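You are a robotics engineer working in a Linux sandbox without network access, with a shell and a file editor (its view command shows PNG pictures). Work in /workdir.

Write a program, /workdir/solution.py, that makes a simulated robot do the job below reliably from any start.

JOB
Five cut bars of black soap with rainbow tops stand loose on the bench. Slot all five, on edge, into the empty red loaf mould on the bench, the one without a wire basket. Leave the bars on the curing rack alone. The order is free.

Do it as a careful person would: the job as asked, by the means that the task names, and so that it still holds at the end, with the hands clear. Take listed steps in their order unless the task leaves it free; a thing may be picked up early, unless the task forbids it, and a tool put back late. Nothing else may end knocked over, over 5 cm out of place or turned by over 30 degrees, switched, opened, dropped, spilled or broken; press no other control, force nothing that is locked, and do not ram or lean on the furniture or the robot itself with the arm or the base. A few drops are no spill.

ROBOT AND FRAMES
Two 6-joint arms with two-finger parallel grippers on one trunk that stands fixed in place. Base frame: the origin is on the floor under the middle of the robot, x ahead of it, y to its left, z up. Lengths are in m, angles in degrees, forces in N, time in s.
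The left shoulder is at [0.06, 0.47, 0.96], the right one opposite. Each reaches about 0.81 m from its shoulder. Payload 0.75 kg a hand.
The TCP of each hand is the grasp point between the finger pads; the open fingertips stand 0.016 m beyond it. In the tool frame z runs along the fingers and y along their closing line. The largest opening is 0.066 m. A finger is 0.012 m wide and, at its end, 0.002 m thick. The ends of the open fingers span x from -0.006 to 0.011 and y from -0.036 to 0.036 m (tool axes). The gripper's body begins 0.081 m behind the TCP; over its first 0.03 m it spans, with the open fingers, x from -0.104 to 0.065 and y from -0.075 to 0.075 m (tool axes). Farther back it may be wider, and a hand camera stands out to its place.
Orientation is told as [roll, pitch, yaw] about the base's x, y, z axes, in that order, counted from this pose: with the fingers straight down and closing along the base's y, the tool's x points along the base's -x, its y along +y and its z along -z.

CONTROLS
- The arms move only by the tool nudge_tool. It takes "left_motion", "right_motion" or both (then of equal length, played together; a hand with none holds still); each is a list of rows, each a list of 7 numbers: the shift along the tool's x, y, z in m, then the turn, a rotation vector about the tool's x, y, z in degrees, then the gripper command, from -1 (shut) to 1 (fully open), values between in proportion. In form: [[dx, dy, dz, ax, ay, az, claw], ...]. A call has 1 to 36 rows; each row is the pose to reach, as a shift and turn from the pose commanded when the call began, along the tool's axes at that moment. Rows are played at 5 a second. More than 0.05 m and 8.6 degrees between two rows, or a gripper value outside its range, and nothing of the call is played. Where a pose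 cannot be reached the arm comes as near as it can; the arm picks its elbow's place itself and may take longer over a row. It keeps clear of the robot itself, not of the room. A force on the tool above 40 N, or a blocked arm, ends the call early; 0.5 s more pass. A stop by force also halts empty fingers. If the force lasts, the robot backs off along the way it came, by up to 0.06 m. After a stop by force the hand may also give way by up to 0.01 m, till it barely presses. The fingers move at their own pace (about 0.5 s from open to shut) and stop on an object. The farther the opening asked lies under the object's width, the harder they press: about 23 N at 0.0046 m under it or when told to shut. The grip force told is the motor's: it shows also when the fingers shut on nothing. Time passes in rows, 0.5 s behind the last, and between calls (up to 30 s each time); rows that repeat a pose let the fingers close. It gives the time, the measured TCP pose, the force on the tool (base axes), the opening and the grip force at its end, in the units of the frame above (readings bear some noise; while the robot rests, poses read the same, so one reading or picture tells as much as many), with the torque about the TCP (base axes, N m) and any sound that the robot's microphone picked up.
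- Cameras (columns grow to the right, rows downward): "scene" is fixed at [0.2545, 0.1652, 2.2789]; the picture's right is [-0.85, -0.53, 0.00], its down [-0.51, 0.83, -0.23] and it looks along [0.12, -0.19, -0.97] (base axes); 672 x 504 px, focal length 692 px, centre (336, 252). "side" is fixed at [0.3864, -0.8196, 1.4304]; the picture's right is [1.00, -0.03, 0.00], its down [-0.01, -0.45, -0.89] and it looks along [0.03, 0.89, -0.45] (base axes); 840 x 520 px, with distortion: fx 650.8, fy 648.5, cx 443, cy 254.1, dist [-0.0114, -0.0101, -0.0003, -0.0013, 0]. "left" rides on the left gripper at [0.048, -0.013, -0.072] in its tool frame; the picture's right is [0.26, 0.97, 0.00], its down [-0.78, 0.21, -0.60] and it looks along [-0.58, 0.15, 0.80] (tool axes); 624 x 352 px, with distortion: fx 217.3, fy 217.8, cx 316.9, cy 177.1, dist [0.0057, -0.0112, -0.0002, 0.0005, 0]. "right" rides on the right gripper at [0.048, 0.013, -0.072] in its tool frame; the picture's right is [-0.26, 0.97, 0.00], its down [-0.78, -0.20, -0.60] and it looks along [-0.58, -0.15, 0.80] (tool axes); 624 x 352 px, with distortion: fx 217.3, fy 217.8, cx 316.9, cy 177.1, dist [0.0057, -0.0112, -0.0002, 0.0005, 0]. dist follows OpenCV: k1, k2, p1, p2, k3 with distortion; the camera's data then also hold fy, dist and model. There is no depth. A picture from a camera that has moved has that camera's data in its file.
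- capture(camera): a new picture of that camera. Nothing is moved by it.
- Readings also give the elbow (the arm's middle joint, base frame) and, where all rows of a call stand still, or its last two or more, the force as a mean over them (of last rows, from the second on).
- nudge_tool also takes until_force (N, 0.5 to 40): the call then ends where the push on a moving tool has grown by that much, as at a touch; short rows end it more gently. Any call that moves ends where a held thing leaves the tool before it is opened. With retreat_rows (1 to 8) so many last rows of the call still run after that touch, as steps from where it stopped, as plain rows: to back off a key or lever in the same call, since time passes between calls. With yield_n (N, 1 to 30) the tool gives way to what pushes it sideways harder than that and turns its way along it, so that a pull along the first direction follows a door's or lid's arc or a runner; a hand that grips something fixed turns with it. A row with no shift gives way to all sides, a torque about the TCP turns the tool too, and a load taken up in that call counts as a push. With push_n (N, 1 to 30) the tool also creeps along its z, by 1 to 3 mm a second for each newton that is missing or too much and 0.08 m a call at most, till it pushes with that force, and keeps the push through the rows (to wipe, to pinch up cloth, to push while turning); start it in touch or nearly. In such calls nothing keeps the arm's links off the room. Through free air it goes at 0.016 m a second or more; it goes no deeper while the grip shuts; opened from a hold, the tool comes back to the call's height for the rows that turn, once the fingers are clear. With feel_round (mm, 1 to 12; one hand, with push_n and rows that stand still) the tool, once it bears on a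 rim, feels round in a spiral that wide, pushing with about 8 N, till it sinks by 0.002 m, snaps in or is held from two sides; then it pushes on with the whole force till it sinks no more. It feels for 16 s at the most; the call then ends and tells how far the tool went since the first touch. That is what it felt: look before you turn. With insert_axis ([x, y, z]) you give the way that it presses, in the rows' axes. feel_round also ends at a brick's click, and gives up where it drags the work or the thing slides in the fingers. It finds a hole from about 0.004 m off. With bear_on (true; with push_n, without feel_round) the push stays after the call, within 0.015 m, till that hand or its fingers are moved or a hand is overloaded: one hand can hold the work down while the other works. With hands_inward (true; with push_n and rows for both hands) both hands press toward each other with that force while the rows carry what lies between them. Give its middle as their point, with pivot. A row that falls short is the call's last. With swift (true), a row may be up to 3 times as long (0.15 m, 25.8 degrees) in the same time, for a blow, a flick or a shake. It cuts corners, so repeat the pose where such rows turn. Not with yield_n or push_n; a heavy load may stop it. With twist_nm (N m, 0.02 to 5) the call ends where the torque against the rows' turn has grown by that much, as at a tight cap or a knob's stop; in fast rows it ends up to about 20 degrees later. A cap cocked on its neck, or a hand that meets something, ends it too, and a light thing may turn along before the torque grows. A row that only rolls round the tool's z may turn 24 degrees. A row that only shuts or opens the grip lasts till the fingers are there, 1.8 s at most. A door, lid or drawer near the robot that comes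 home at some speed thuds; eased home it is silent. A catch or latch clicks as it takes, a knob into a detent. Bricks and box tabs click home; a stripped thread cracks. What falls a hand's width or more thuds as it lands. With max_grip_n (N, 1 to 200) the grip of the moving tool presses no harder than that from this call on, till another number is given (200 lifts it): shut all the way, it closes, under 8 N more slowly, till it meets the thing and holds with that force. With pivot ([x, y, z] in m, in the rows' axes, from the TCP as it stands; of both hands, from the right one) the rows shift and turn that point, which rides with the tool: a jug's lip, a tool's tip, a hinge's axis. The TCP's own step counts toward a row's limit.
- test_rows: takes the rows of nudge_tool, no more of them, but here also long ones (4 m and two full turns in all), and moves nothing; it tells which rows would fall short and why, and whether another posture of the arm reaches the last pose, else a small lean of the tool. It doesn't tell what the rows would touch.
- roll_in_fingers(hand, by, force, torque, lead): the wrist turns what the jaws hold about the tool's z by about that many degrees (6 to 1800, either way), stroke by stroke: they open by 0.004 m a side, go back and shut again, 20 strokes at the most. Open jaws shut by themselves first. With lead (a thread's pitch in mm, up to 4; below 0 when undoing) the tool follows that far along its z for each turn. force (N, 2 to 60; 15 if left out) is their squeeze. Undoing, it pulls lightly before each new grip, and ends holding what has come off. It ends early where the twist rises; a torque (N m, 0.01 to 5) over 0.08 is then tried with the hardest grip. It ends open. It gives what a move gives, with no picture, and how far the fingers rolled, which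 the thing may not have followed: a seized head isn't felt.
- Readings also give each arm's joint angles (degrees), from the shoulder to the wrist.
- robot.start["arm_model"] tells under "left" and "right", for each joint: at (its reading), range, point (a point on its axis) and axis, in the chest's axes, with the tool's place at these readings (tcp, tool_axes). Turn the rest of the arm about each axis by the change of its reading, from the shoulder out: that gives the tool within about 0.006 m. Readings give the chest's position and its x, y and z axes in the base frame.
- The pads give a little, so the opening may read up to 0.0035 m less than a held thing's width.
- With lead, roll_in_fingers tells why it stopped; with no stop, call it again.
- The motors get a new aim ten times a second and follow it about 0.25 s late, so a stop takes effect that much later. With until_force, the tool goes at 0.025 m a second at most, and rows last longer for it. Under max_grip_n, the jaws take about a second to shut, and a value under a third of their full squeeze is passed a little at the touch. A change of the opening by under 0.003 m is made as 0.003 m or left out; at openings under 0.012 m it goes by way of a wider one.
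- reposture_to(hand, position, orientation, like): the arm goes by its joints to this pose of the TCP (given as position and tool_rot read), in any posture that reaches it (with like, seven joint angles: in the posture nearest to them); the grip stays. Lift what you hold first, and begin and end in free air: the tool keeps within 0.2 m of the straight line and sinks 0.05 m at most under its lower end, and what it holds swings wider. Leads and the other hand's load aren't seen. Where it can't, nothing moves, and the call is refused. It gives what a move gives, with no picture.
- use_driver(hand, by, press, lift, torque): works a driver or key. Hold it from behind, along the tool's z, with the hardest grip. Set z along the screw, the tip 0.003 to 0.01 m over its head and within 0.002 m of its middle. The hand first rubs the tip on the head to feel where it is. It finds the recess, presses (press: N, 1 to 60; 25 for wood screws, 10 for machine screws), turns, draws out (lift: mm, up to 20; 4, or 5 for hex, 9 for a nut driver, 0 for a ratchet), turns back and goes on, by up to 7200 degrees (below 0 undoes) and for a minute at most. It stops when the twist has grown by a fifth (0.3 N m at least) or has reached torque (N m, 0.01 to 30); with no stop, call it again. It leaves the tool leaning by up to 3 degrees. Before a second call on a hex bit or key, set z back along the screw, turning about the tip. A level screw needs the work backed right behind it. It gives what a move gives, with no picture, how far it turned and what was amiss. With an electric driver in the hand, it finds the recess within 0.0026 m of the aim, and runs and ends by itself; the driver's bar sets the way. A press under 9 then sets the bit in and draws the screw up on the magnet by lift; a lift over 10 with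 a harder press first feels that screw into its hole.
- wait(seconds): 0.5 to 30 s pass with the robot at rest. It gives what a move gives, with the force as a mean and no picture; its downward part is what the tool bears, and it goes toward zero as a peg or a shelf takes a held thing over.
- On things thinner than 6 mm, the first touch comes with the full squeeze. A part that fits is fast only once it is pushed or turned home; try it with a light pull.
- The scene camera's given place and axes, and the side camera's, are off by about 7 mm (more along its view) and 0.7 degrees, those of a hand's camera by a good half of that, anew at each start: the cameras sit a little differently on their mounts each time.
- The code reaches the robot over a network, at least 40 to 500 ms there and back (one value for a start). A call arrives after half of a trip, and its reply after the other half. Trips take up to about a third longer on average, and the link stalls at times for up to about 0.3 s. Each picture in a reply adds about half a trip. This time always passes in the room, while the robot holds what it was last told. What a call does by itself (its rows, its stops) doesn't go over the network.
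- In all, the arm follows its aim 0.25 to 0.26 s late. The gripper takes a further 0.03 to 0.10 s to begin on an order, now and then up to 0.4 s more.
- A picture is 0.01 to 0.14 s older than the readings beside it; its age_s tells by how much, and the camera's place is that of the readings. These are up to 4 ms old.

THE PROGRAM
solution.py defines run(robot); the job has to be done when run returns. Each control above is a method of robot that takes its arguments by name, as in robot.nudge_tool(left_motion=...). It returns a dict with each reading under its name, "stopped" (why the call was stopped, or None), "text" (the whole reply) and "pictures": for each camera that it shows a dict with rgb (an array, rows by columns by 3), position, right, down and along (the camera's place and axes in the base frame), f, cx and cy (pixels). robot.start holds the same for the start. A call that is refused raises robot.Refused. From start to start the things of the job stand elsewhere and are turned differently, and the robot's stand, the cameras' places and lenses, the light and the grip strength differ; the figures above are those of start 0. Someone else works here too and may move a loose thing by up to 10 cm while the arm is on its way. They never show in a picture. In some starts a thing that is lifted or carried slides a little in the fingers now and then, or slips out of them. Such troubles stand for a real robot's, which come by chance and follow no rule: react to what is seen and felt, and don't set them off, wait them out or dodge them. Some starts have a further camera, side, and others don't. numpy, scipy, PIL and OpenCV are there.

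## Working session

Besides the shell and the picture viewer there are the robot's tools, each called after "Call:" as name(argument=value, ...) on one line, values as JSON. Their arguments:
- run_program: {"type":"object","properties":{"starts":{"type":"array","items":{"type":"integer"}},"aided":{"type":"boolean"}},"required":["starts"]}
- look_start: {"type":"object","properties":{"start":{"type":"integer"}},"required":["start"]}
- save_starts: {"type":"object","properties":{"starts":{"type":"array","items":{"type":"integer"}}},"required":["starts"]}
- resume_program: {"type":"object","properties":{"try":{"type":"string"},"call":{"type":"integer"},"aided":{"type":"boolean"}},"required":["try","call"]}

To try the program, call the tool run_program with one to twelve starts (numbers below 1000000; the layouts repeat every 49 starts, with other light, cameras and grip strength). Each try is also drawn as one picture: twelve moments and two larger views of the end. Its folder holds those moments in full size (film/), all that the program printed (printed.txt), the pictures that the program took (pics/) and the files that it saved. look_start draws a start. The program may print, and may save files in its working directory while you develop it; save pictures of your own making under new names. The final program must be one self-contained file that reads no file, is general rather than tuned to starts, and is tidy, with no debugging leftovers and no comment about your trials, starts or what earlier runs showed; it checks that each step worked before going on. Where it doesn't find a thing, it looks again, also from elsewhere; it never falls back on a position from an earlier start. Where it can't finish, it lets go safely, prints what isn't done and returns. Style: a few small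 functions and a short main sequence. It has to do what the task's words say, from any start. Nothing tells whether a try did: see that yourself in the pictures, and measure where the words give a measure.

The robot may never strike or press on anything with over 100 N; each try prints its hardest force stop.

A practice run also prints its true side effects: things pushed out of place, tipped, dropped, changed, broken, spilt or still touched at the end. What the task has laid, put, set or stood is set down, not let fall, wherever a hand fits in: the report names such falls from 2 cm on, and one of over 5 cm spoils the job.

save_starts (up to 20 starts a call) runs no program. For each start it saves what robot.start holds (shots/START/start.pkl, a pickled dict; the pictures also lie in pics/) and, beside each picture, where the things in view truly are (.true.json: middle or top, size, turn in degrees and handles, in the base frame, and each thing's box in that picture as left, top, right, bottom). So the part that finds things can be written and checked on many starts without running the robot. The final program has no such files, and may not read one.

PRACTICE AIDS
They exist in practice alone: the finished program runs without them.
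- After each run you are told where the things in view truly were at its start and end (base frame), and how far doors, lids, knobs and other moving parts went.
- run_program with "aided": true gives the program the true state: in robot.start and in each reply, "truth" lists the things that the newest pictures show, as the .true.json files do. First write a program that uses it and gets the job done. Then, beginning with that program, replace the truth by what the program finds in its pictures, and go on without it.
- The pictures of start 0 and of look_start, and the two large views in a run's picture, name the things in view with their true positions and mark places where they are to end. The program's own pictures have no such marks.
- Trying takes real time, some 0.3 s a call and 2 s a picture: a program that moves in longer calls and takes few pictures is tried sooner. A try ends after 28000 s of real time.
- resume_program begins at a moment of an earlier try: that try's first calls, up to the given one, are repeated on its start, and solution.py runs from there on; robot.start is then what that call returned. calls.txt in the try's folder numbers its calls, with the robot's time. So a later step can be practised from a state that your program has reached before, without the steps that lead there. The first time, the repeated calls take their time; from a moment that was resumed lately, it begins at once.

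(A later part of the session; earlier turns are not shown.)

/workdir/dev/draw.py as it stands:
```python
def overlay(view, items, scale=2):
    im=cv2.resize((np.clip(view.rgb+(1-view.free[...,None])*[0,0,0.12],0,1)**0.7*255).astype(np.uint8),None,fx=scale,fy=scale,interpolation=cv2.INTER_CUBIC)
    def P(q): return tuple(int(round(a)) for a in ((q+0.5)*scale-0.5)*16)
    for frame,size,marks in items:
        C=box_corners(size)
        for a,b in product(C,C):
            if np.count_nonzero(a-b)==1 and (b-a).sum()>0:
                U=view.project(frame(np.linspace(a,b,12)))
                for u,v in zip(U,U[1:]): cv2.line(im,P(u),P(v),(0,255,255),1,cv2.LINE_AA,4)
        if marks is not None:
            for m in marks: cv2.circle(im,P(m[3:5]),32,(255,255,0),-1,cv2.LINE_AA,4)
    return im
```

```bash
cd /workdir; cat dev/build.sh; dev/build.sh final; md5sum solution.py dev/final_049.py; wc -l solution.py dev/src/*; ls dev | head -100
```

```text
#!/bin/bash
# usage: build.sh [final]
cd /workdir/dev
if [ "$1" = final ]; then cat src/[a-f]_*.py | grep -v '#D$' > ../solution.py
else cat src/[a-f]_*.py draw.py spy.py > ../solution.py; fi
python3 -m py_compile ../solution.py && python3 -m pyflakes ../solution.py 2>/dev/null; wc -l ../solution.py
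1260 ../solution.py
d7bf84816da9db02ce5f33a0b2b8f2f4  solution.py
d7bf84816da9db02ce5f33a0b2b8f2f4  dev/final_049.py
  1260 solution.py
   104 dev/src/a_base.py
   279 dev/src/b_vision.py
   280 dev/src/c_arm.py
   209 dev/src/d_plan.py
   426 dev/src/e_steps.py
  2558 total
build.sh
cal.pkl
col.py
dims.py
draw.py
e1.py
e2.py
e3.py
e4.py
e5.py
e6.py
e7.py
exp.sh
final_049.py
fp.pkl
lagdata.py
lay.py
layouts.py
lib0.py
m.py
mk_scene.py
mk_set.py
mk_trk.py
mont.py
prof.pkl
reach.py
replay.py
show.py
sm.py
spy.py
src
src_v1
src_v10
src_v11
src_v2
src_v3
src_v4
src_v5
src_v6
src_v7
src_v8
src_v9
st.sh
t_153.py
t_158.py
t_box.py
t_box2.py
t_box3.py
t_box4.py
t_cal.py
t_cal2.py
t_cal3.py
t_cov.py
t_down.py
t_e2.py
t_e3.py
t_edge.py
t_ends.py
t_f.py
t_fall.py
t_fall2.py
t_fg.py
t_fg2.py
t_fing.py
t_fp.py
t_fp2.py
t_fp3.py
t_hand.py
t_in.py
t_in2.py
t_in3.py
t_lag.py
t_lag2.py
t_lag3.py
t_log.py
t_map.py
t_map2.py
t_own.py
t_pics.py
t_plan.py
t_raise.py
t_refit.py
t_rel.py
t_scene.py
t_slips.py
t_st.py
t_st2.py
t_st3.py
t_take.py
t_tau.py
t_tip.py
t_trk.py
t_var.py
t_var2.py
t_vp.py
t_wrist.py
unused.py
v001_scene.jpg
v002_scene.jpg
v003_scene.jpg
```

```bash
cd /workdir; cat dev/src/e_steps.py
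```

```text
# ---------------------------------------------------------------- the steps

def is_in(mould, bar):
    return np.all(abs(mould.inverse()(bar.p)[:2]) < HOLLOW[:2] / 2)


class Bench:
    """The mould and the bars as last seen, and the slots that are still to be filled."""

    def __init__(self, robot, arms):
        self.robot, self.arms = robot, arms
        self.offset = np.zeros(3)           # from where the scene camera sees a thing to where the hands find it
        self.view, self.mould, self.slots = None, None, None
        self.bars, self.slotted, self.fallen = [], [], []
        self.front = None                   # the bench is known to reach this near
        self.mishaps, self.failed = dict.fromkeys(SHOULDER, 0), []
        self.placed = self.relays = self.raises = self.nudges = 0

    def solids(self, but=None):
        return [(self.mould, MOULD)] + [(bar, BAR_BOX) for bar in self.bars + self.fallen if bar is not but]

    def views(self):
        """The bench from the scene camera, and then from each hand."""
        self.view = View(self.robot.capture(camera='scene')['pictures']['scene'])
        self.view.camera += self.offset
        yield self.view
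        if len(self.slotted) < self.placed:
            yield from self.arms['left' if self.mould.p[1] > 0 else 'right'].look_down(self.mould(Z * MOULD[2]))
        for arm in self.arms.values():
            yield from arm.look_round()

    def survey(self):
        mould, views = None, []
        self.bars, self.slotted, self.fallen = [], [], []
        for view in self.views():
            views.append(view)
            mould = mould or find_mould(view)
            if mould:
                self.mould = facing(mould, self.mould.R[:, 0] if self.mould else X)
                if view is self.view or len(self.slotted) < self.placed:
                    self.slotted = max(self.slotted, find_slotted(view, mould), key=len)
                self.bars += [bar for bar in find_rainbows(view, *WORKPLACE)[:COUNT] if not is_in(mould, bar)
                              and all(apart(bar, known) > 0.02 for known in self.bars) and not lies_flat(view, bar)]
            if len(self.bars) + min(len(self.slotted), self.placed) >= COUNT:
                break
        expect(mould, 'the mould is not to be seen')
        for view in views:
            missing = COUNT - self.placed - len(self.bars + self.fallen)
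            if missing > 0 and self.front:
                self.hide_solids(view)
                self.fallen += find_fallen(view, (self.front + 0.16, 0), (0.18, WORKPLACE[1][1]))[:missing]
            shot('scene', view, [(mould, MOULD, None)] + [(b, BAR, None) for b in self.bars + self.slotted + self.fallen])  #D
        self.hide_solids(self.view)
        print('SURVEY call', self.robot.n, 'loose', len(self.bars), 'in', len(self.slotted), 'flat', len(self.fallen), 'at', np.sort([round(self.mould.inverse()(b.p)[0] * 1e3) for b in self.slotted]))  #D

    def hide_solids(self, view):
        for frame, size in self.solids():
            view.hide(frame(box_corners(size)))


def viewpoint(side, mould, azimuth):
    """Where a hand points at the mould from so many degrees beside its shoulder and has it across its picture."""
    inward = turn(Z * azimuth) @ unit((mould.p - SHOULDER[side]) * (1, 1, 0))
    middle = mould(Z * MOULD[2])
    wrist = middle - 0.44 * unit(0.9 * inward - Z) - SHOULDER[side]
    wrist = SHOULDER[side] + unit(wrist) * np.clip(np.linalg.norm(wrist), 0.35, 0.54)
    pointing = unit(middle - wrist)
    along = mould.R[:, 0] * np.sign(mould.R[:, 0] @ np.cross(inward, Z))
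    across = unit(along - pointing * (along @ pointing))
    tool = Pose(wrist + HAND * pointing, np.array([np.cross(across, pointing), across, pointing]).T)
    return tool_at(side, joints(side, tool @ pose(rotation=Z * 15 * np.sign(SHOULDER[side][1]))).clip(-165, 165))


def reconcile(arms, looks, before):
    """The mould's place and the errors of the joints' readings with which all these looks at it agree."""
    def camera(x, k, angles):
        return tool_at(arms[k].side, angles + x[3:].reshape(2, 6)[k] * JOINT_DOUBT) @ arms[k].eye

    def mould(x):
        return before @ pose((*x[:2] * 0.015, 0), Z * x[2])

    def misses(x):
        seen = [mould(x).inverse() @ camera(x, k, angles) @ sighting for k, angles, sighting in sightings]
        rows = [np.r_[(s(Z * MOULD[2]) - Z * MOULD[2]) / 0.002, turn_vector(s.R) / 0.4] for s in seen]
        return np.concatenate([x, *(row / (1 + row @ row / 16) ** 0.25 for row in rows)])

    x = np.zeros(15)
    for rough in (True, False, False):
        sightings = []
        for k, angles, view in looks:
            view.camera = camera(x, k, angles)
            if rough:
                guess = find_red_box(view, before.p, (0.05, 0.05), heading(before) + np.arange(-12, 13, 3))[0]
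                seen, marks = fit_mould(view, guess, (16, 10, 6, 3, 2), 0.02, 4)
            else:
                seen, marks = fit_mould(view, mould(x), (8, 5, 3, 2), 0.004, 0.8)
            shot('cal', view, [(seen, MOULD, marks)])  #D
            print('   cal', k, len(marks), fmt(mould(x).inverse() @ seen))  #D
            if len(marks) > 80:
                sightings.append((k, angles, view.camera.inverse() @ seen))
        x = least_squares(misses, x).x
        print('   errors', np.round(x[3:].reshape(2, 6) * JOINT_DOUBT, 1).tolist(), 'mould', np.round(mould(x).p[:2], 3), '%.1f' % heading(mould(x)), 'rms', np.round(np.sqrt((misses(x)[15:].reshape(-1, 6) ** 2).mean(1)), 1))  #D
    expect(len({k for k, _, _ in sightings}) == 2, 'the hands did not see the mould well')
    return mould(x), x[3:].reshape(2, 6) * JOINT_DOUBT


def calibrate(bench):
    """Look at the mould from several sides with each hand, to bring the arms and the cameras into agreement."""
    arms, before, looks = list(bench.arms.values()), bench.mould, []
    for k, arm in enumerate(arms):
        for azimuth in (-35, 0, 35):
            arm.swing(viewpoint(arm.side, before, azimuth))
            looks.append((k, arm.angles, arm.look()))
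        arm.find_fingers([view for _, _, view in looks[-3:]])
        arm.park()
    bench.survey()
    expect(apart(bench.mould, before) < 0.005, 'the mould has been moved')
    mould, (arms[0].error, arms[1].error) = reconcile(arms, looks, before)
    bench.offset += mould.p - before.p
    bench.front = min(frame(box_corners(size))[:, 0].min() for frame, size in bench.solids()) + bench.offset[0]


def gripping(bar, grip, height=0.0):
    return facing(bar, grip.way) @ grip.tool + Z * height


def recognise(bench, view, bar, grip):
    """A bar as the hand sees it from above, provided that nothing has come into the way of the grip."""
    around = find_rainbows(view, bar.p, (0.14, 0.14), least=0.83)
    shot('hover', view, [(b, BAR, None) for b in around])  #D
    same = [b for b in around if apart(b, bar) < 0.04 and b.R[:, 0] @ bar.R[:, 0] > 0.97]
    expect(same, 'the bar is not where it was')
    found = min(same, key=partial(apart, bar))
    boxes = [(b, BAR_BOX) for b in around if b is not found] + [(bench.mould, MOULD)]
    if apart(found, bar) < 0.02:
        allowed_for = [bench.mould, *bench.bars, *bench.slotted]
        boxes = [(frame, size) for frame, size in boxes if all(apart(frame, known) > 0.025 for known in allowed_for)]
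    expect(clearance(gripping(found, grip)(hand_points(grip.gap)), boxes) > 0.005, 'something has come into the way')
    return fit_bar(view, found, (6, 3, 2), (0.005, 0.005, 0.002), (0, 0, 2))


def close_in(bench, arm, bar, grip):
    """Bring the fingers just over a bar, looking twice on the way; the bar as seen from there."""
    arm.claw = 1.0
    arm.swing(within_reach(arm.side, gripping(bar, grip, 0.085)))
    first = recognise(bench, arm.look(), bar, grip)
    print('   hover', fmt(bar.inverse() @ first))  #D
    arm.fingers(grip.gap)
    arm.move(within_reach(arm.side, gripping(first, grip, 0.065), 0.59), gripping(first, grip, 0.04))
    view = arm.look()
    second = fit_bar(view, first, (6, 3, 2), 0.002, (0, 0, 1))
    shot('near', view, [(second, BAR, None)])  #D
    print('   near', fmt(first.inverse() @ second), 'tool', fmt(gripping(second, grip, 0.04).inverse() @ arm.pose))  #D
    expect(len(ridge_marks(view, second)) >= 4 and apart(first, second) < 0.008, 'the bar is not under the hand')
    return second


def pick(bench, arm, bar, grip):
    """Grip a bar from above and lift it."""
    bench.failed.append(gripping(bar, grip))
    seen = close_in(bench, arm, bar, grip)
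    tool = gripping(seen, grip)
    arm.move(tool, step=0.012, learn=0)
    print('   down', np.round(facing(bar, grip.way).R.T @ (arm.pose.p - tool.p) * 1e3, 1))  #D
    expect(arm.pose.p[2] - tool.p[2] < 0.006, 'the fingers do not get down round the bar')
    arm.fingers(0)
    if not 0.021 < arm.gap < 0.030:
        arm.fingers(grip.gap)
        raise Setback('the fingers did not shut on the bar')
    arm.take(seen)
    arm.origin = facing(seen, grip.way)
    bench.failed.pop()
    bench.bars = [other for other in bench.bars if other is not bar]
    print('   take', fmt(grip.tool @ facing(arm.held, -X)), 'gap', arm.gap, 'y %.1f' % (arm.held(Z * RIDGE_Z)[1] * 1e3))  #D
    arm.move(arm.pose @ pose(arm.held.R[:, 2] * 0.02), learn=0)
    expect(arm.held, 'the bar has slipped out')
    arm.rise(slant_inward(bench, arm))


def let_go(arm, shift=0):
    arm.fingers(0.034)
    arm.held = None
    arm.move(arm.pose + shift + Z * 0.03, step=0.015, learn=0)


def sight(arm, mould, least_ends):
    """The mould as the hand sees it past the bar that it holds, or None."""
    view = arm.track()
    seen, marks = fit_mould(view, mould, (9, 5, 3, 2), (0.004, 0.004, 0.003), (0.5, 0.5, 1.5))
    sides, ends = (np.sum(abs(marks[:, k]) == MOULD[k] / 2) for k in (1, 0))
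    tag = 'high' if least_ends else 'low'  #D
    shot(tag, view, [(seen, MOULD, marks), (arm.pose @ arm.held, BAR, None)])  #D
    print('  ', tag, fmt(mould.inverse() @ seen), '%d/%d' % (sides, ends))  #D
    return upright(seen, MOULD[2]) if sides >= 20 and ends >= least_ends else None


def approach(bench, arm, slot):
    """Bring the held bar over its slot; the mould as seen from there."""
    def over(mould, along, height, tip, beyond):
        bar = in_slot(mould, along, LEAN, arm.side, DEPTH + height, tip, PLAY)
        back = in_slot(mould, 0, 0, arm.side).R[:, 0]
        return within_reach(arm.side, drawn_back(bar @ arm.grip, back, mould(Z * MOULD[2]) - back * beyond), 0.585)

    for along, height in ((0.4 * slot.entry, 0.045), (-0.02, 0.08), (slot.entry, 0.06)):
        expect(placing_cost(arm.side, arm.grip, bench.mould, slot) < 25, 'the slot is out of reach with this grip')
        arm.swing(over(bench.mould, along, height, 0, 0.01))
        mould = sight(arm, bench.mould, 10)
        if mould:
            arm.move(over(mould, slot.entry, 0.016, TIP, MOULD[1] / 2), step=0.02)
            mould = sight(arm, mould, 0)
        if mould:
            return mould
        print('Setback: NOMOULD')  #D
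        bench.mould = facing(find_mould(next(bench.views())) or bench.mould, bench.mould.R[:, 0])
    raise Setback('the mould is not where it was')


def ends(arm, mould, slot):
    """Look at the held bar: how deep in the mould its two ends are, and the play between the leading one and its wall."""
    arm.track()
    foot = (arm.pose @ arm.grip.inverse())(box_corners(BAR)[::2].reshape(2, 2, 3))
    far, near = in_slot(mould, slot.entry, 0, arm.side).inverse()(foot[[0, 1], foot[..., 2].argmin(1)])
    report(arm, 'ends %.0f %.0f play %.1f' % (1e3 * (DEPTH - near[2]), 1e3 * (DEPTH - far[2]), 1e3 * (HOLLOW[1] / 2 - near[0])), in_slot(mould, slot.entry, slot.lean, arm.side), mould)  #D
    return DEPTH - near[2], DEPTH - far[2], HOLLOW[1] / 2 - near[0]


def enter(arm, mould, slot):
    """Dip one end of the held bar into the mould, lay it against its wall and swing the other end in."""
    def tool(depth, tip, play, lean=LEAN):
        return in_slot(mould, slot.entry, lean, arm.side, DEPTH - depth, tip, play) @ arm.grip

    arm.move(tool(-0.012, TIP, PLAY), tool(-0.006, TIP, PLAY), step=0.008)
    arm.move(tool(0.0065, TIP, PLAY), tool(0.007, TIP * 0.8, -PUSH), step=0.003, learn=0)
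    near, far, play = ends(arm, mould, slot)
    expect(near > 0, 'the bar has landed on the rim')
    for depth in (0.017, 0.021):
        arm.move(tool(0.007, 3, play - PUSH), tool(depth, 0, play - PUSH), step=0.003, learn=0)
        near, far, play = ends(arm, mould, slot)
        if min(near, far) > 0.008:
            return arm.move(tool(0.034, 0, play, slot.lean), step=0.008, learn=0)
        expect(near - far < 0.012, 'the bar has caught on the rim')
    raise Setback('the bar has jammed between the walls')


def lower(arm, mould, slot):
    """Take the bar down from wherever the walls have led it, slide it to its seat and let go."""
    along = mould.R[:, 0]
    for press in (0.005, 0.015, 0.025):
        bar = arm.pose @ arm.grip.inverse()
        floor = arm.pose + Z * (BENCH + FLOOR - bar(box_corners(BAR))[:, 2].min())
        rest = along @ (in_slot(mould, slot.seat, slot.lean, arm.side).p - bar.p)
        if slot.seat > slot.entry and rest > 0.004:
            arm.move(floor, floor + Z * 0.003 + along * (rest + 0.005), step=0.006, learn=0)
        arm.move(floor + along * rest + Z * -press, step=0.008, learn=0)
        depth = min(ends(arm, mould, slot)[:2])
        expect(depth > 0.008, 'the bar has caught on the rim')
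        if depth > DEPTH - 0.008:
            print('   left')  #D
            return let_go(arm, along * 0.0004 * slot.lean)
    raise Setback('the bar does not go down to the floor')


def insert(bench, arm, slot):
    mould = approach(bench, arm, slot)
    enter(arm, mould, slot)
    lower(arm, mould, slot)


def set_aside(bench, arm, slot):
    """Stand the held bar on a bare part of the bench."""
    with suppress(Setback):
        arm.track()
    tool = arm.grip
    tilt = np.degrees(np.arctan2(-tool.R[0, 2], -tool.R[2, 2]))
    tool = Pose(tool.p, turn(Y * min(52 - tilt, 0)) @ tool.R)
    for _ in range(3):
        goal = (spare_place(arm.side, tool, bench, slot)[1] or arm.origin) @ tool
        print('   ASIDE', fmt(goal @ tool.inverse()))  #D
        arm.swing(within_reach(arm.side, goal + Z * 0.125))
        arm.move(goal + Z * 0.025, step=0.02)
        arm.move(goal + Z * -0.006, step=0.005, learn=0)
        if arm.pose.p[2] - goal.p[2] < 0.012:
            break
        bench.failed.append(goal)
    let_go(arm)


def stroke(bench, point, shift, boxes):
    """Set the shut fingertips of either hand down at a point and move them sideways."""
    def cost(side, tool):
        return 1 + tool.R[2, 2] + sum(strain(side, t + Z * 0.02) + crowding(t, 0, boxes, 0.015) for t in (tool, tool + shift))

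    tools = [pose(point, Z * yaw) @ pose(rotation=Y * (180 + tilt)) @ pose(-FINGERTIP)
             for yaw, tilt in product(range(0, 360, 15), (0, 15, 30, 45))]
    side, tool = min(product(SHOULDER, tools), key=lambda way: cost(*way))
    expect(cost(side, tool) < 20, 'no hand reaches there')
    print('   STROKE', side, np.round(point, 3), np.round(shift, 3), '%.1f' % cost(side, tool))  #D
    arm = bench.arms[side]
    arm.claw = -1.0
    arm.swing(within_reach(side, tool + Z * (BENCH + CLEAR - point[2])))
    arm.move(tool + Z * 0.025, step=0.02)
    expect(arm.move(tool, tool + shift, step=0.008, learn=0), 'the fingertips are held up')
    arm.move(arm.pose + unit(shift) * -0.003 + Z * 0.03, learn=0)


def make_room(bench, bar):
    """Push the mould a little away from a bar that stands too close to it for a finger."""
    place = bench.mould.inverse()(bar.p) * (1, 1, 0)
    wall = np.clip(place, -MOULD / 2, MOULD / 2)
    away = bench.mould.R @ unit(wall - place)
    bench.nudges, bench.failed = bench.nudges + 1, []
    stroke(bench, bench.mould(wall + Z * (MOULD[2] - 0.01)) - away * 0.016, away * 0.027, [])


def lay_flat(bench, bar):
    """Draw over a bar that stands on end or upside down, to the side with more room."""
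    def room(way):
        place = pose((*top[:2], BENCH)) + way * 0.07
        taken = not is_bare(bench.view, place, (0.04, 0.04), bench.front)
        return min(clearance([place.p], boxes), place.p[0] - bench.front) - taken

    corners, boxes = bar(box_corners(BAR_SOLID)), bench.solids(but=bar)
    top = np.r_[corners.mean(0)[:2], corners[:, 2].max()]
    stroke(bench, top - Z * 0.006, 0.045 * max(bar.R[:, 1], -bar.R[:, 1], key=room), boxes)


def stand_up(bench, bar):
    """Raise a flat bar onto its foot; where that is too hard, slide it to a better place."""
    side, tilt, roll, shift = plan_raising(bench, bar)
    way = np.linalg.norm(shift)
    if way > 0.01:
        bench.raises = 0
        return stroke(bench, bar(Z * 0.033) + Z * 0.006, shift / np.ceil(way / 0.25), bench.solids(but=bar))
    print('   RAISE', side, tilt, roll)  #D
    arm = bench.arms[side]
    arm.claw = 1.0
    arm.swing(within_reach(side, raising(foot_edge(bar), tilt, roll, 1)[0] + Z * 0.11))
    view = arm.look()
    seen, score = fit_fallen(view, [bar])
    shot('fallen', view, [(seen, BAR, None)])  #D
    edge = foot_edge(seen)
    print('   fallen %.2f' % score, fmt(foot_edge(bar).inverse() @ edge))  #D
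    expect(score > 0.8, 'the fallen bar is not where it was')
    bench.raises += 1
    tools = raising(edge, tilt, roll, 27)
    behind = tools[0] + edge.R[:, 0] * -0.018
    arm.move(behind + Z * 0.03, step=0.02)
    arm.move(behind + Z * 0.005, step=0.008)
    odd_report(arm, edge, 'down')  #D
    arm.move(tools[0] + Z * 0.005, tools[0] + Z * -0.008, step=0.004, learn=0)
    arm.fingers(0.05, max_grip_n=6)
    odd_report(arm, edge, 'shut')  #D
    arm.move(*(tool + Z * -0.008 for tool in tools), learn=0)
    odd_report(arm, edge, 'tipped')  #D
    arm.fingers(OPEN, max_grip_n=200)
    back = arm.pose @ pose(Z * -0.025) + Z * 0.025
    arm.move(back, Pose(back.p + Z * 0.08, tools[16].R), step=0.012, learn=0)
    odd_report(arm, edge, 'away')  #D


def attempt(step, *arguments):
    """Whether a step has worked; if not, say why."""
    try:
        step(*arguments)
    except Setback as why:
        print('Setback:', why)
        return False
    return True


def slot_next(bench):
    """Take the next bar to its slot; where that is too hard, to a better place on the bench."""
    row, bar, grip, straight = plan(bench, [Row(0, bench.mould, bench.slots)] if bench.slots else rows(bench.mould))
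    arm, bench.mould = bench.arms[grip.side], row.mould
    print(' PLAN', grip.side, 'bar', np.round(bar.p[:2], 3), 'grip', fmt(grip.tool @ pose(rotation=Y * 180)), 'gap %.3f' % grip.gap, 'slot', np.round(row.slots[0], 3), 'direct' if straight else 'RELAY')  #D
    misses = sum(apart(bar, tool) < 0.04 for tool in bench.failed)
    room = clearance(bar(np.outer((0.5, -0.5), Y * BAR)), [(row.mould + Z * -0.01, MOULD)])
    if bench.nudges < 2 and room < (0.025 if misses else 0.008):
        return make_room(bench, bar)
    expect(misses < 4, 'the fingers find no room round the bar')
    slot = row.slots[0]
    before = min([row.mould.inverse()(b.p)[0] for b in bench.slotted], default=1)
    slot = slot._replace(entry=np.clip(before - slot.spacing + 0.003, 0.0018 * slot.lean - 0.107, slot.entry))
    pick(bench, arm, bar, grip)
    for _ in range(3 if straight else 0):
        if arm.held and attempt(insert, bench, arm, slot):
            bench.slots, bench.placed, bench.relays = row.slots[1:] or row.slots, bench.placed + 1, 0
            return
    bench.mishaps[arm.side] += 2 * straight
    bench.relays += not straight
    set_aside(bench, arm, slot)


def clear_and_look(bench):
    for arm in bench.arms.values():
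        if arm.held:
            set_aside(bench, arm, (bench.slots or rows(bench.mould)[0].slots)[0])
        arm.park()
    bench.survey()


def steps_left(bench):
    """What there is to do, the most promising first."""
    if bench.front is None:
        return [calibrate]
    rescues = [partial(stand_up if abs(bar.R[2, 1]) > 0.5 else lay_flat, bar=bar) for bar in bench.fallen]
    return [slot_next, *rescues] if bench.bars else rescues


def run(robot):
    robot = Spy(robot)  #D
    bench, setbacks = Bench(robot, {side: Arm(robot, side) for side in SHOULDER}), 0
    for rounds_left in reversed(range(32)):
        if attempt(clear_and_look, bench):
            steps = steps_left(bench)
            if not steps or not rounds_left or setbacks >= 8:
                break
            setbacks = 0 if attempt(steps[setbacks // 2 % len(steps)], bench) else setbacks + 1
            if 'HOOK' in globals(): HOOK(bench)  #D
    robot.save()  #D
    missing = max(COUNT - len(bench.slotted), len(bench.bars + bench.fallen))
    print(f'Not done: {missing} of the bars not seen on edge in the mould.' if missing
          else 'All five bars are on edge in the mould.')
    verdict(robot)  #D
```

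```bash
cd /workdir; cat dev/src/a_base.py dev/src/c_arm.py
```

```text
"""Slot five bars of soap, crosswise and on edge, into the empty loaf mould."""
from collections import namedtuple
from contextlib import suppress
from functools import partial
from itertools import product

import cv2
import numpy as np
from scipy.ndimage import find_objects, label, map_coordinates, maximum_filter
from scipy.optimize import least_squares, linear_sum_assignment, minimize
from scipy.spatial.transform import Rotation

COUNT = 5
BENCH = 0.900
WORKPLACE = (0.42, 0), (0.33, 0.6)               # its middle and half its size
BAR = np.array([0.088, 0.026, 0.065])            # the black body; frames lie in the middle of the foot
BAR_BOX = np.array([0.088, 0.026, 0.073])        # with its ridges
BAR_SOLID = np.array([0.088, 0.026, 0.070])      # as far as these can be pressed on
RIDGE_X = (np.arange(6) - 2.5) * 0.0142
RIDGE_Z = 0.068
RIDGE_HUES = (44, 7, -7, 249, 223, 132)
NOT_RED = (0, 3, 4, 5)                           # the ridges that stand out against the mould
MOULD = np.array([0.308, 0.104, 0.095])
HOLLOW = np.array([0.296, 0.089, 0.095])
FLOOR = 0.006
DEPTH = MOULD[2] - FLOOR
X, Y, Z = np.eye(3)


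class Setback(Exception):
    """A step hasn't worked."""


def expect(condition, otherwise):
    if not condition:
        raise Setback(otherwise)


# ---------------------------------------------------------------- geometry

def unit(v):
    return v / np.linalg.norm(v)


def turn(vector):
    """Rotation matrix of a rotation vector in degrees."""
    return Rotation.from_rotvec(vector, degrees=True).as_matrix()


def turn_vector(R):
    return Rotation.from_matrix(R).as_rotvec(degrees=True)


class Pose(namedtuple('Pose', 'p R')):
    """A frame: its origin and, as columns, its axes."""

    def __matmul__(self, other):
        return Pose(self.p + self.R @ other.p, self.R @ other.R)

    def __call__(self, points):
        return self.p + np.asarray(points) @ self.R.T

    def __add__(self, shift):
        return Pose(self.p + shift, self.R)

    def inverse(self):
        return Pose(-self.R.T @ self.p, self.R.T)


def pose(p=(0, 0, 0), rotation=(0, 0, 0)):
    return Pose(np.array(p, float), turn(np.array(rotation, float)))


def box_corners(size):
    return np.array(list(product((-.5, .5), (-.5, .5), (0, 1)))) * size


def facing(frame, direction):
    """The frame or its half turn, whichever has its x that way."""
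    return frame if frame.R[:, 0] @ direction >= 0 else frame @ pose(rotation=Z * 180)


def heading(frame):
    return np.degrees(np.arctan2(frame.R[1, 0], frame.R[0, 0]))


def upright(frame, height):
    """The frame stood straight, about the point at that height."""
    return pose(frame(Z * height) - Z * height, Z * heading(frame))


def resting(R, place):
    """A bar turned so, lying on the bench with its middle over that place."""
    corners = box_corners(BAR_SOLID) @ R.T
    return Pose(np.r_[place[:2] - corners.mean(0)[:2], BENCH - corners[:, 2].min()], R)


def apart(a, b):
    return np.linalg.norm((a.p - b.p)[:2])


def align(a, b):
    """The least rotation that takes direction a to b."""
    return Rotation.align_vectors([b], [a])[0].as_matrix()


# ---------------------------------------------------------------- the arms

SHOULDER = {'left': np.array([0.06, 0.47, 0.96]), 'right': np.array([0.06, -0.47, 0.96])}
UPPER_ARM, FOREARM, HAND = 0.3059, 0.300, 0.1997
JOINT_RANGE = np.array([[-170, -85, 3, -170, -100, -173], [170, 78, 160, 170, 124, 173]])
JOINT_DOUBT = np.array([1.2, 0.7, 0.7, 2.5, 2.5, 2.5])      # degrees by which the readings may be off
FRICTION = np.array([0.12, 0.1, 0.41, 0.14, 0.19, 0.16])     # degrees by which a joint trails its command
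SAG = np.array([0, 3.8, 1.0, 4.5, 3.7, 0])                  # and sinks, for each metre of the hand's leverage
OPEN = 0.066
FINGERTIP = np.array([0.0045, 0, 0.016])
CLEAR = 0.12                # a height over the bench that clears the mould and the bars
# The two edges of an open finger that its camera sees against the background: start, end, outward direction.
FINGER_EDGES = np.array([[(0.0100, 0.0336, 0.012), (0.0166, 0.0475, -0.02), (1, 1, 0)],
                         [(-0.0006, 0.0324, 0.012), (-0.0116, 0.0353, -0.02), (-1, -1, 0)]])


def joints(side, tool):
    """Angles from the shoulder to the wrist that put the tool there, or nearest to it."""
    wrist = tool.p - HAND * tool.R[:, 2] - SHOULDER[side]
    d = min(np.linalg.norm(wrist), UPPER_ARM + FOREARM - 0.002)
    heading, slope = np.arctan2(wrist[1], wrist[0]), np.arctan2(np.hypot(*wrist[:2]), wrist[2])
    upper = slope - np.arccos((UPPER_ARM ** 2 + d * d - FOREARM ** 2) / (2 * UPPER_ARM * d))
    fore = slope + np.arccos((FOREARM ** 2 + d * d - UPPER_ARM ** 2) / (2 * FOREARM * d))
    hand = Rotation.from_euler('ZY', [heading, fore]).inv() * Rotation.from_matrix(tool.R)
    return np.degrees([heading, upper, fore - upper, *hand.as_euler('ZYZ')])


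def tool_at(side, q):
    upper, fore = (Rotation.from_euler('ZY', [q[0], a], degrees=True).as_matrix() for a in (q[1], q[1] + q[2]))
    R = fore @ Rotation.from_euler('ZYZ', q[3:], degrees=True).as_matrix()
    return Pose(SHOULDER[side] + UPPER_ARM * upper[:, 2] + FOREARM * fore[:, 2] + HAND * R[:, 2], R)


def stretch(side, tool):
    return np.linalg.norm(tool.p - HAND * tool.R[:, 2] - SHOULDER[side])


def within_reach(side, tool, most=0.55):
    """The pose, drawn level towards the shoulder as far as need be."""
    inward = unit((SHOULDER[side] - tool.p + HAND * tool.R[:, 2]) * (1, 1, 0))
    return next((tool + inward * d for d in np.arange(0, 0.3, 0.002) if stretch(side, tool + inward * d) < most), tool)


def lag(side, q, way):
    """How far from their commands the joints come to rest after turning this way."""
    heights = np.array([tool_at(side, q + d)(Z * -0.1)[2] for d in np.eye(7, 6)])
    lever = np.degrees(heights[6] - heights[:6])
    shoulder = np.eye(6)[1]
    return SAG * lever - 0.38 * shoulder - way * (FRICTION + 2.2 * shoulder * abs(lever))


def stairs(at, step, way):
    """A step of the joints in parts, each with the ways in which they turn.

    In a nearly straight arm, the friction of shoulder and elbow reads as a great force while they turn opposite ways.
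    So there they take turns, the one that lifts first."""
    if at[2] + min(step[2], 0) > 45 or way[1] == way[2]:
        return [(step, way)]
    senses = sorted(set(way[1:3][step[1:3] != 0])) or [way[1]]
    count = int(min(abs(step[1]), abs(step[2]) / 2)) + 1
    parts = []
    for sense in senses:
        ways = np.r_[way[0], sense, sense, way[3:]]
        share = np.where(np.isin(range(6), (1, 2)), way == sense, 1 / len(senses))
        parts += [(0 * step, ways), (share * step / count, ways)]
    return parts * count


def line(a, b, step, angle=4):
    """Poses from a to b, without a."""
    rotation = turn_vector(b.R @ a.R.T)
    n = int(max(np.linalg.norm(b.p - a.p) / step, np.linalg.norm(rotation) / angle)) + 1
    return [Pose(a.p + (b.p - a.p) * t, turn(rotation * t) @ a.R) for t in np.arange(1, n + 1) / n]


def finger_corners(gap):
    """The two fingers, each as the corners of a wedge in the tool frame."""
    tip, root = ((-0.002, 0.011), (0, 0.003), 0.016), ((-0.029, 0.025), (0.007, 0.030), -0.047)
    wedge = [(x, gap / 2 + y, z) for xs, ys, z in (tip, root) for x in xs for y in ys]
    return [np.array(wedge) * (1, sign, 1) for sign in (1, -1)]


def hand_points(gap):
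    """Points all over the fingers, the rail, the cameras' housings and the wrist."""
    fingers = [np.linspace(f[:4], f[4:], 12).reshape(-1, 3) for f in finger_corners(gap)]
    rail = list(product((-0.022, 0.018), np.linspace(-0.075, 0.075, 9), [-0.074]))
    housings = [(x, y, z) for x, z in ((-0.04, -0.085), (-0.07, -0.1), (-0.103, -0.094), (-0.118, -0.118), (0.06, -0.075))
                for y in (-0.024, 0, 0.024)]
    wrist = list(product((-0.028, 0.028), (-0.028, 0.028), (-0.12, -0.16, -0.2)))
    return np.vstack([*fingers, rail, housings, wrist])


class Arm:
    """One arm. It makes up for its joints' friction and for what their readings are off by."""

    def __init__(self, robot, side):
        self.robot, self.side, self.outward = robot, side, np.sign(SHOULDER[side][1])
        self.error, self.bias, self.way = np.zeros((3, 6))
        self.claw, self.held, self.imprint, self.origin = 1.0, None, None, None
        self.read(robot.start)
        self.eye = self.reading.inverse() @ View(robot.start['pictures'][side]).camera
        self.rest(robot.start)

    def read(self, reply):
        R = Rotation.from_euler('xyz', reply[self.side + '_tool_rot'], degrees=True).as_matrix()
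        self.reading = Pose(np.array(reply[self.side + '_position']), R * (-1, 1, -1))
        self.angles = joints(self.side, self.reading)
        self.gap = reply[self.side + '_finger_gap']
        if self.gap < 0.015:
            self.held = None

    def rest(self, reply):
        """Command the arm to where it is, so that the pose from which its rows count is known."""
        self.read(reply)
        self.aim = self.reading
        with suppress(self.robot.Refused):
            self.read(self.robot.reposture_to(hand=self.side, position=reply[self.side + '_position'],
                                              orientation=reply[self.side + '_tool_rot'],
                                              like=reply[self.side + '_joint angles']))

    @property
    def pose(self):
        return tool_at(self.side, self.angles + self.error)

    @property
    def grip(self):
        """The tool in the frame of the held bar, whose x points to the wrist."""
        expect(self.held, 'the bar has slipped out')
        return facing(self.held, -X).inverse()

    def play(self, aims, **options):
        """Run through these commanded poses; False if the arm was stopped or fell short."""
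        for first in range(0, len(aims), 20):
            part = aims[first:first + 20]
            steps = [self.aim.inverse() @ aim for aim in part]
            rows = [[*s.p.tolist(), *turn_vector(s.R).tolist(), self.claw] for s in steps]
            try:
                reply = self.robot.nudge_tool(**{self.side + '_motion': rows}, **options)
            except self.robot.Refused:
                return False
            if reply['stopped'] or 'out of reach' in reply['text']:
                self.rest(reply)
                return False
            self.read(reply)
            self.aim = part[-1]
        return True

    def follow(self, path, learn=0.3):
        """Run through joint angles, each joint led by what it lags in the way that it turns."""
        at, aims = self.angles, [self.aim]
        for goal in path - self.error:
            step = np.where(abs(goal - at) > 0.1, goal - at, 0)
            for part, self.way in stairs(at, step, np.where(step, np.sign(step), self.way)):
                at = at + part
                command = (at - lag(self.side, at, self.way) - self.bias).clip(*JOINT_RANGE)
                aims += line(aims[-1], tool_at(self.side, command), 0.045, 8)
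        done = self.play(aims[1:] + aims[-1:])
        if done:
            self.bias += learn * np.clip(self.angles - at, -1, 1)
        return done

    def move(self, *goals, step=0.03, **options):
        """Straight from goal to goal."""
        poses = [self.pose]
        for goal in goals:
            poses += line(poses[-1], goal, step)
        return self.follow(np.array([joints(self.side, p) for p in poses[1:]]), **options)

    def headroom(self, tool):
        """How high the lowest point of the hand and its load would be over the bench."""
        load = [self.held(box_corners(BAR))] if self.held else []
        return tool(np.vstack([hand_points(self.gap), *load]))[:, 2].min() - BENCH

    def rise(self, slant=0 * X):
        """Up and out of everything on the bench, so far sideways for each metre."""
        start = self.pose
        for k, most in enumerate(np.maximum(stretch(self.side, start), (0.58, 0.58, 0, 0, 0))):
            lack = CLEAR - self.headroom(self.pose)
            if lack < 0.008:
                return
            heights = self.pose.p[2] - start.p[2] + (lack + 0.005 * k) * np.array([0.3, 0.6, 1])
            self.move(*(within_reach(self.side, start + (Z + slant) * h, most) for h in heights), step=0.02, learn=0)
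        raise Setback('the hand does not come up')

    def swing(self, goal):
        """By the joints, so that the wrist never winds past its stop, and in an arch over the things on the bench."""
        for _ in range(3):
            self.rise()
            if self.angles[2] < 45:
                self.move(within_reach(self.side, self.pose))
            a, b = self.angles + self.error, joints(self.side, goal)
            t = np.linspace(0, 1, int(np.linalg.norm((b - a) * (1.2, 1.2, 1, 0.9, 0.9, 0.9)) / 6) + 2)
            for arch in range(0, 30, 3):
                path = a + np.outer(t, b - a) - np.outer(arch * np.sqrt(abs(np.sin(np.pi * t))), np.eye(6)[1])
                heights = [self.headroom(tool_at(self.side, q)) for q in path]
                if min(heights) >= min(heights[0], heights[-1], 0.145) - 0.001:
                    break
            if self.follow(path[1:]):
                return
        raise Setback('the arm is held up')

    def park(self):
        """Out to the side, clear of the bench and of the view from above."""
        self.swing(tool_at(self.side, [70 * self.outward, -5, 85, 0, 92, np.clip(self.angles[5], -160, 160)]))

    def look_from(self, tools):
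        self.claw, views = 1.0, []
        for tool in tools:
            self.swing(tool)
            views.append(self.look())
        self.park()
        return views

    def look_round(self):
        """Views of this arm's half of the bench."""
        return self.look_from(tool_at(self.side, [bearing, -20, 70, 0, 105, roll])
                              for bearing, roll in np.array([(-70, -45), (-40, -45), (-10, -90)]) * self.outward)

    def look_down(self, point):
        """A view from as nearly over a point as the arm reaches."""
        tool = Pose(point + Z * 0.2, align(X, unit((point - SHOULDER[self.side]) * (1, 1, 0))) @ turn(Y * 144))
        return self.look_from([within_reach(self.side, tool @ pose(rotation=Z * -160 * self.outward))])

    def fingers(self, gap, **options):
        self.claw = 2 * gap / OPEN - 1
        return self.play([self.aim] * 3, **options)

    def look(self):
        view = View(self.robot.capture(camera=self.side)['pictures'][self.side])
        view.camera = self.pose @ self.eye
        for corners in finger_corners(self.gap):
            view.hide(self.pose(corners))
        return view

    def find_fingers(self, views):
        """Work out how the camera sits from the open fingers' outlines in pictures that it took."""
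        def marks_at(fingers, reach):
            return edge_marks(view, fingers, edges, dark, view.free, reach, 0.003)

        view = View(views[-1].data)
        view.camera = self.eye
        dark = np.min([v.dark for v in views], axis=0)
        edges = [edge * (1, sign, 1) for edge in FINGER_EDGES for sign in (1, -1)]
        guesses = [pose(shift) for shift in product((0, -0.008, 0.008), (0, -0.008, 0.008), [0])]
        fits = [fit(view, guess, marks_at, (14, 8, 4, 2), 0.003, 0.3) for guess in guesses]
        fingers, marks = max(fits, key=lambda f: len(f[1]))
        print('   fingers', self.side, fmt(fingers), len(marks))  #D
        if len(marks) > 25:
            self.eye = fingers.inverse() @ self.eye

    def take(self, bar):
        """Note how a bar lies in the fingers that have just shut on it."""
        view, held = self.look(), self.pose.inverse() @ bar
        held = Pose(np.zeros(3), align(held.R[:, 1], Y * np.sign(held.R[1, 1]))) @ held
        bar = fit_bar(view, self.pose @ (held + -Y * held.p[1]), (8, 5, 3, 2), 0.003, 0.3)
        self.held, self.imprint = self.pose.inverse() @ bar, imprint(view, bar)
        shot('take', view, [(bar, BAR, None)])  #D

    def track(self):
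        """Look, and follow the held bar as it slides and turns between the pads."""
        expect(self.held, 'the bar has slipped out')
        view, tool = self.look(), self.pose

        def slid(x):
            return pose((x[0] / 1000, 0, x[1] / 1000), Y * x[2]) @ self.held

        def mismatch(x):
            return 1 - imprint(view, tool @ slid(x)) @ self.imprint

        start = min(product(range(-14, 15, 2), range(-8, 17, 4), range(-42, 43, 6)), key=mismatch)
        best = minimize(mismatch, start, method='Nelder-Mead',
                        options=dict(initial_simplex=start + 2 * np.eye(4, 3), xatol=0.05, fatol=1e-4))
        print('      track', np.round(best.x, 1), round(best.fun, 2), 'gap', self.gap)  #D
        if best.fun >= 0.5: shot('untracked', view, [])  #D
        expect(best.fun < 0.5, 'the bar does not show in the fingers')
        self.held = slid(best.x)
        view.hide((tool @ self.held)(box_corners(BAR_BOX + Y * 0.002)))
        return view
```

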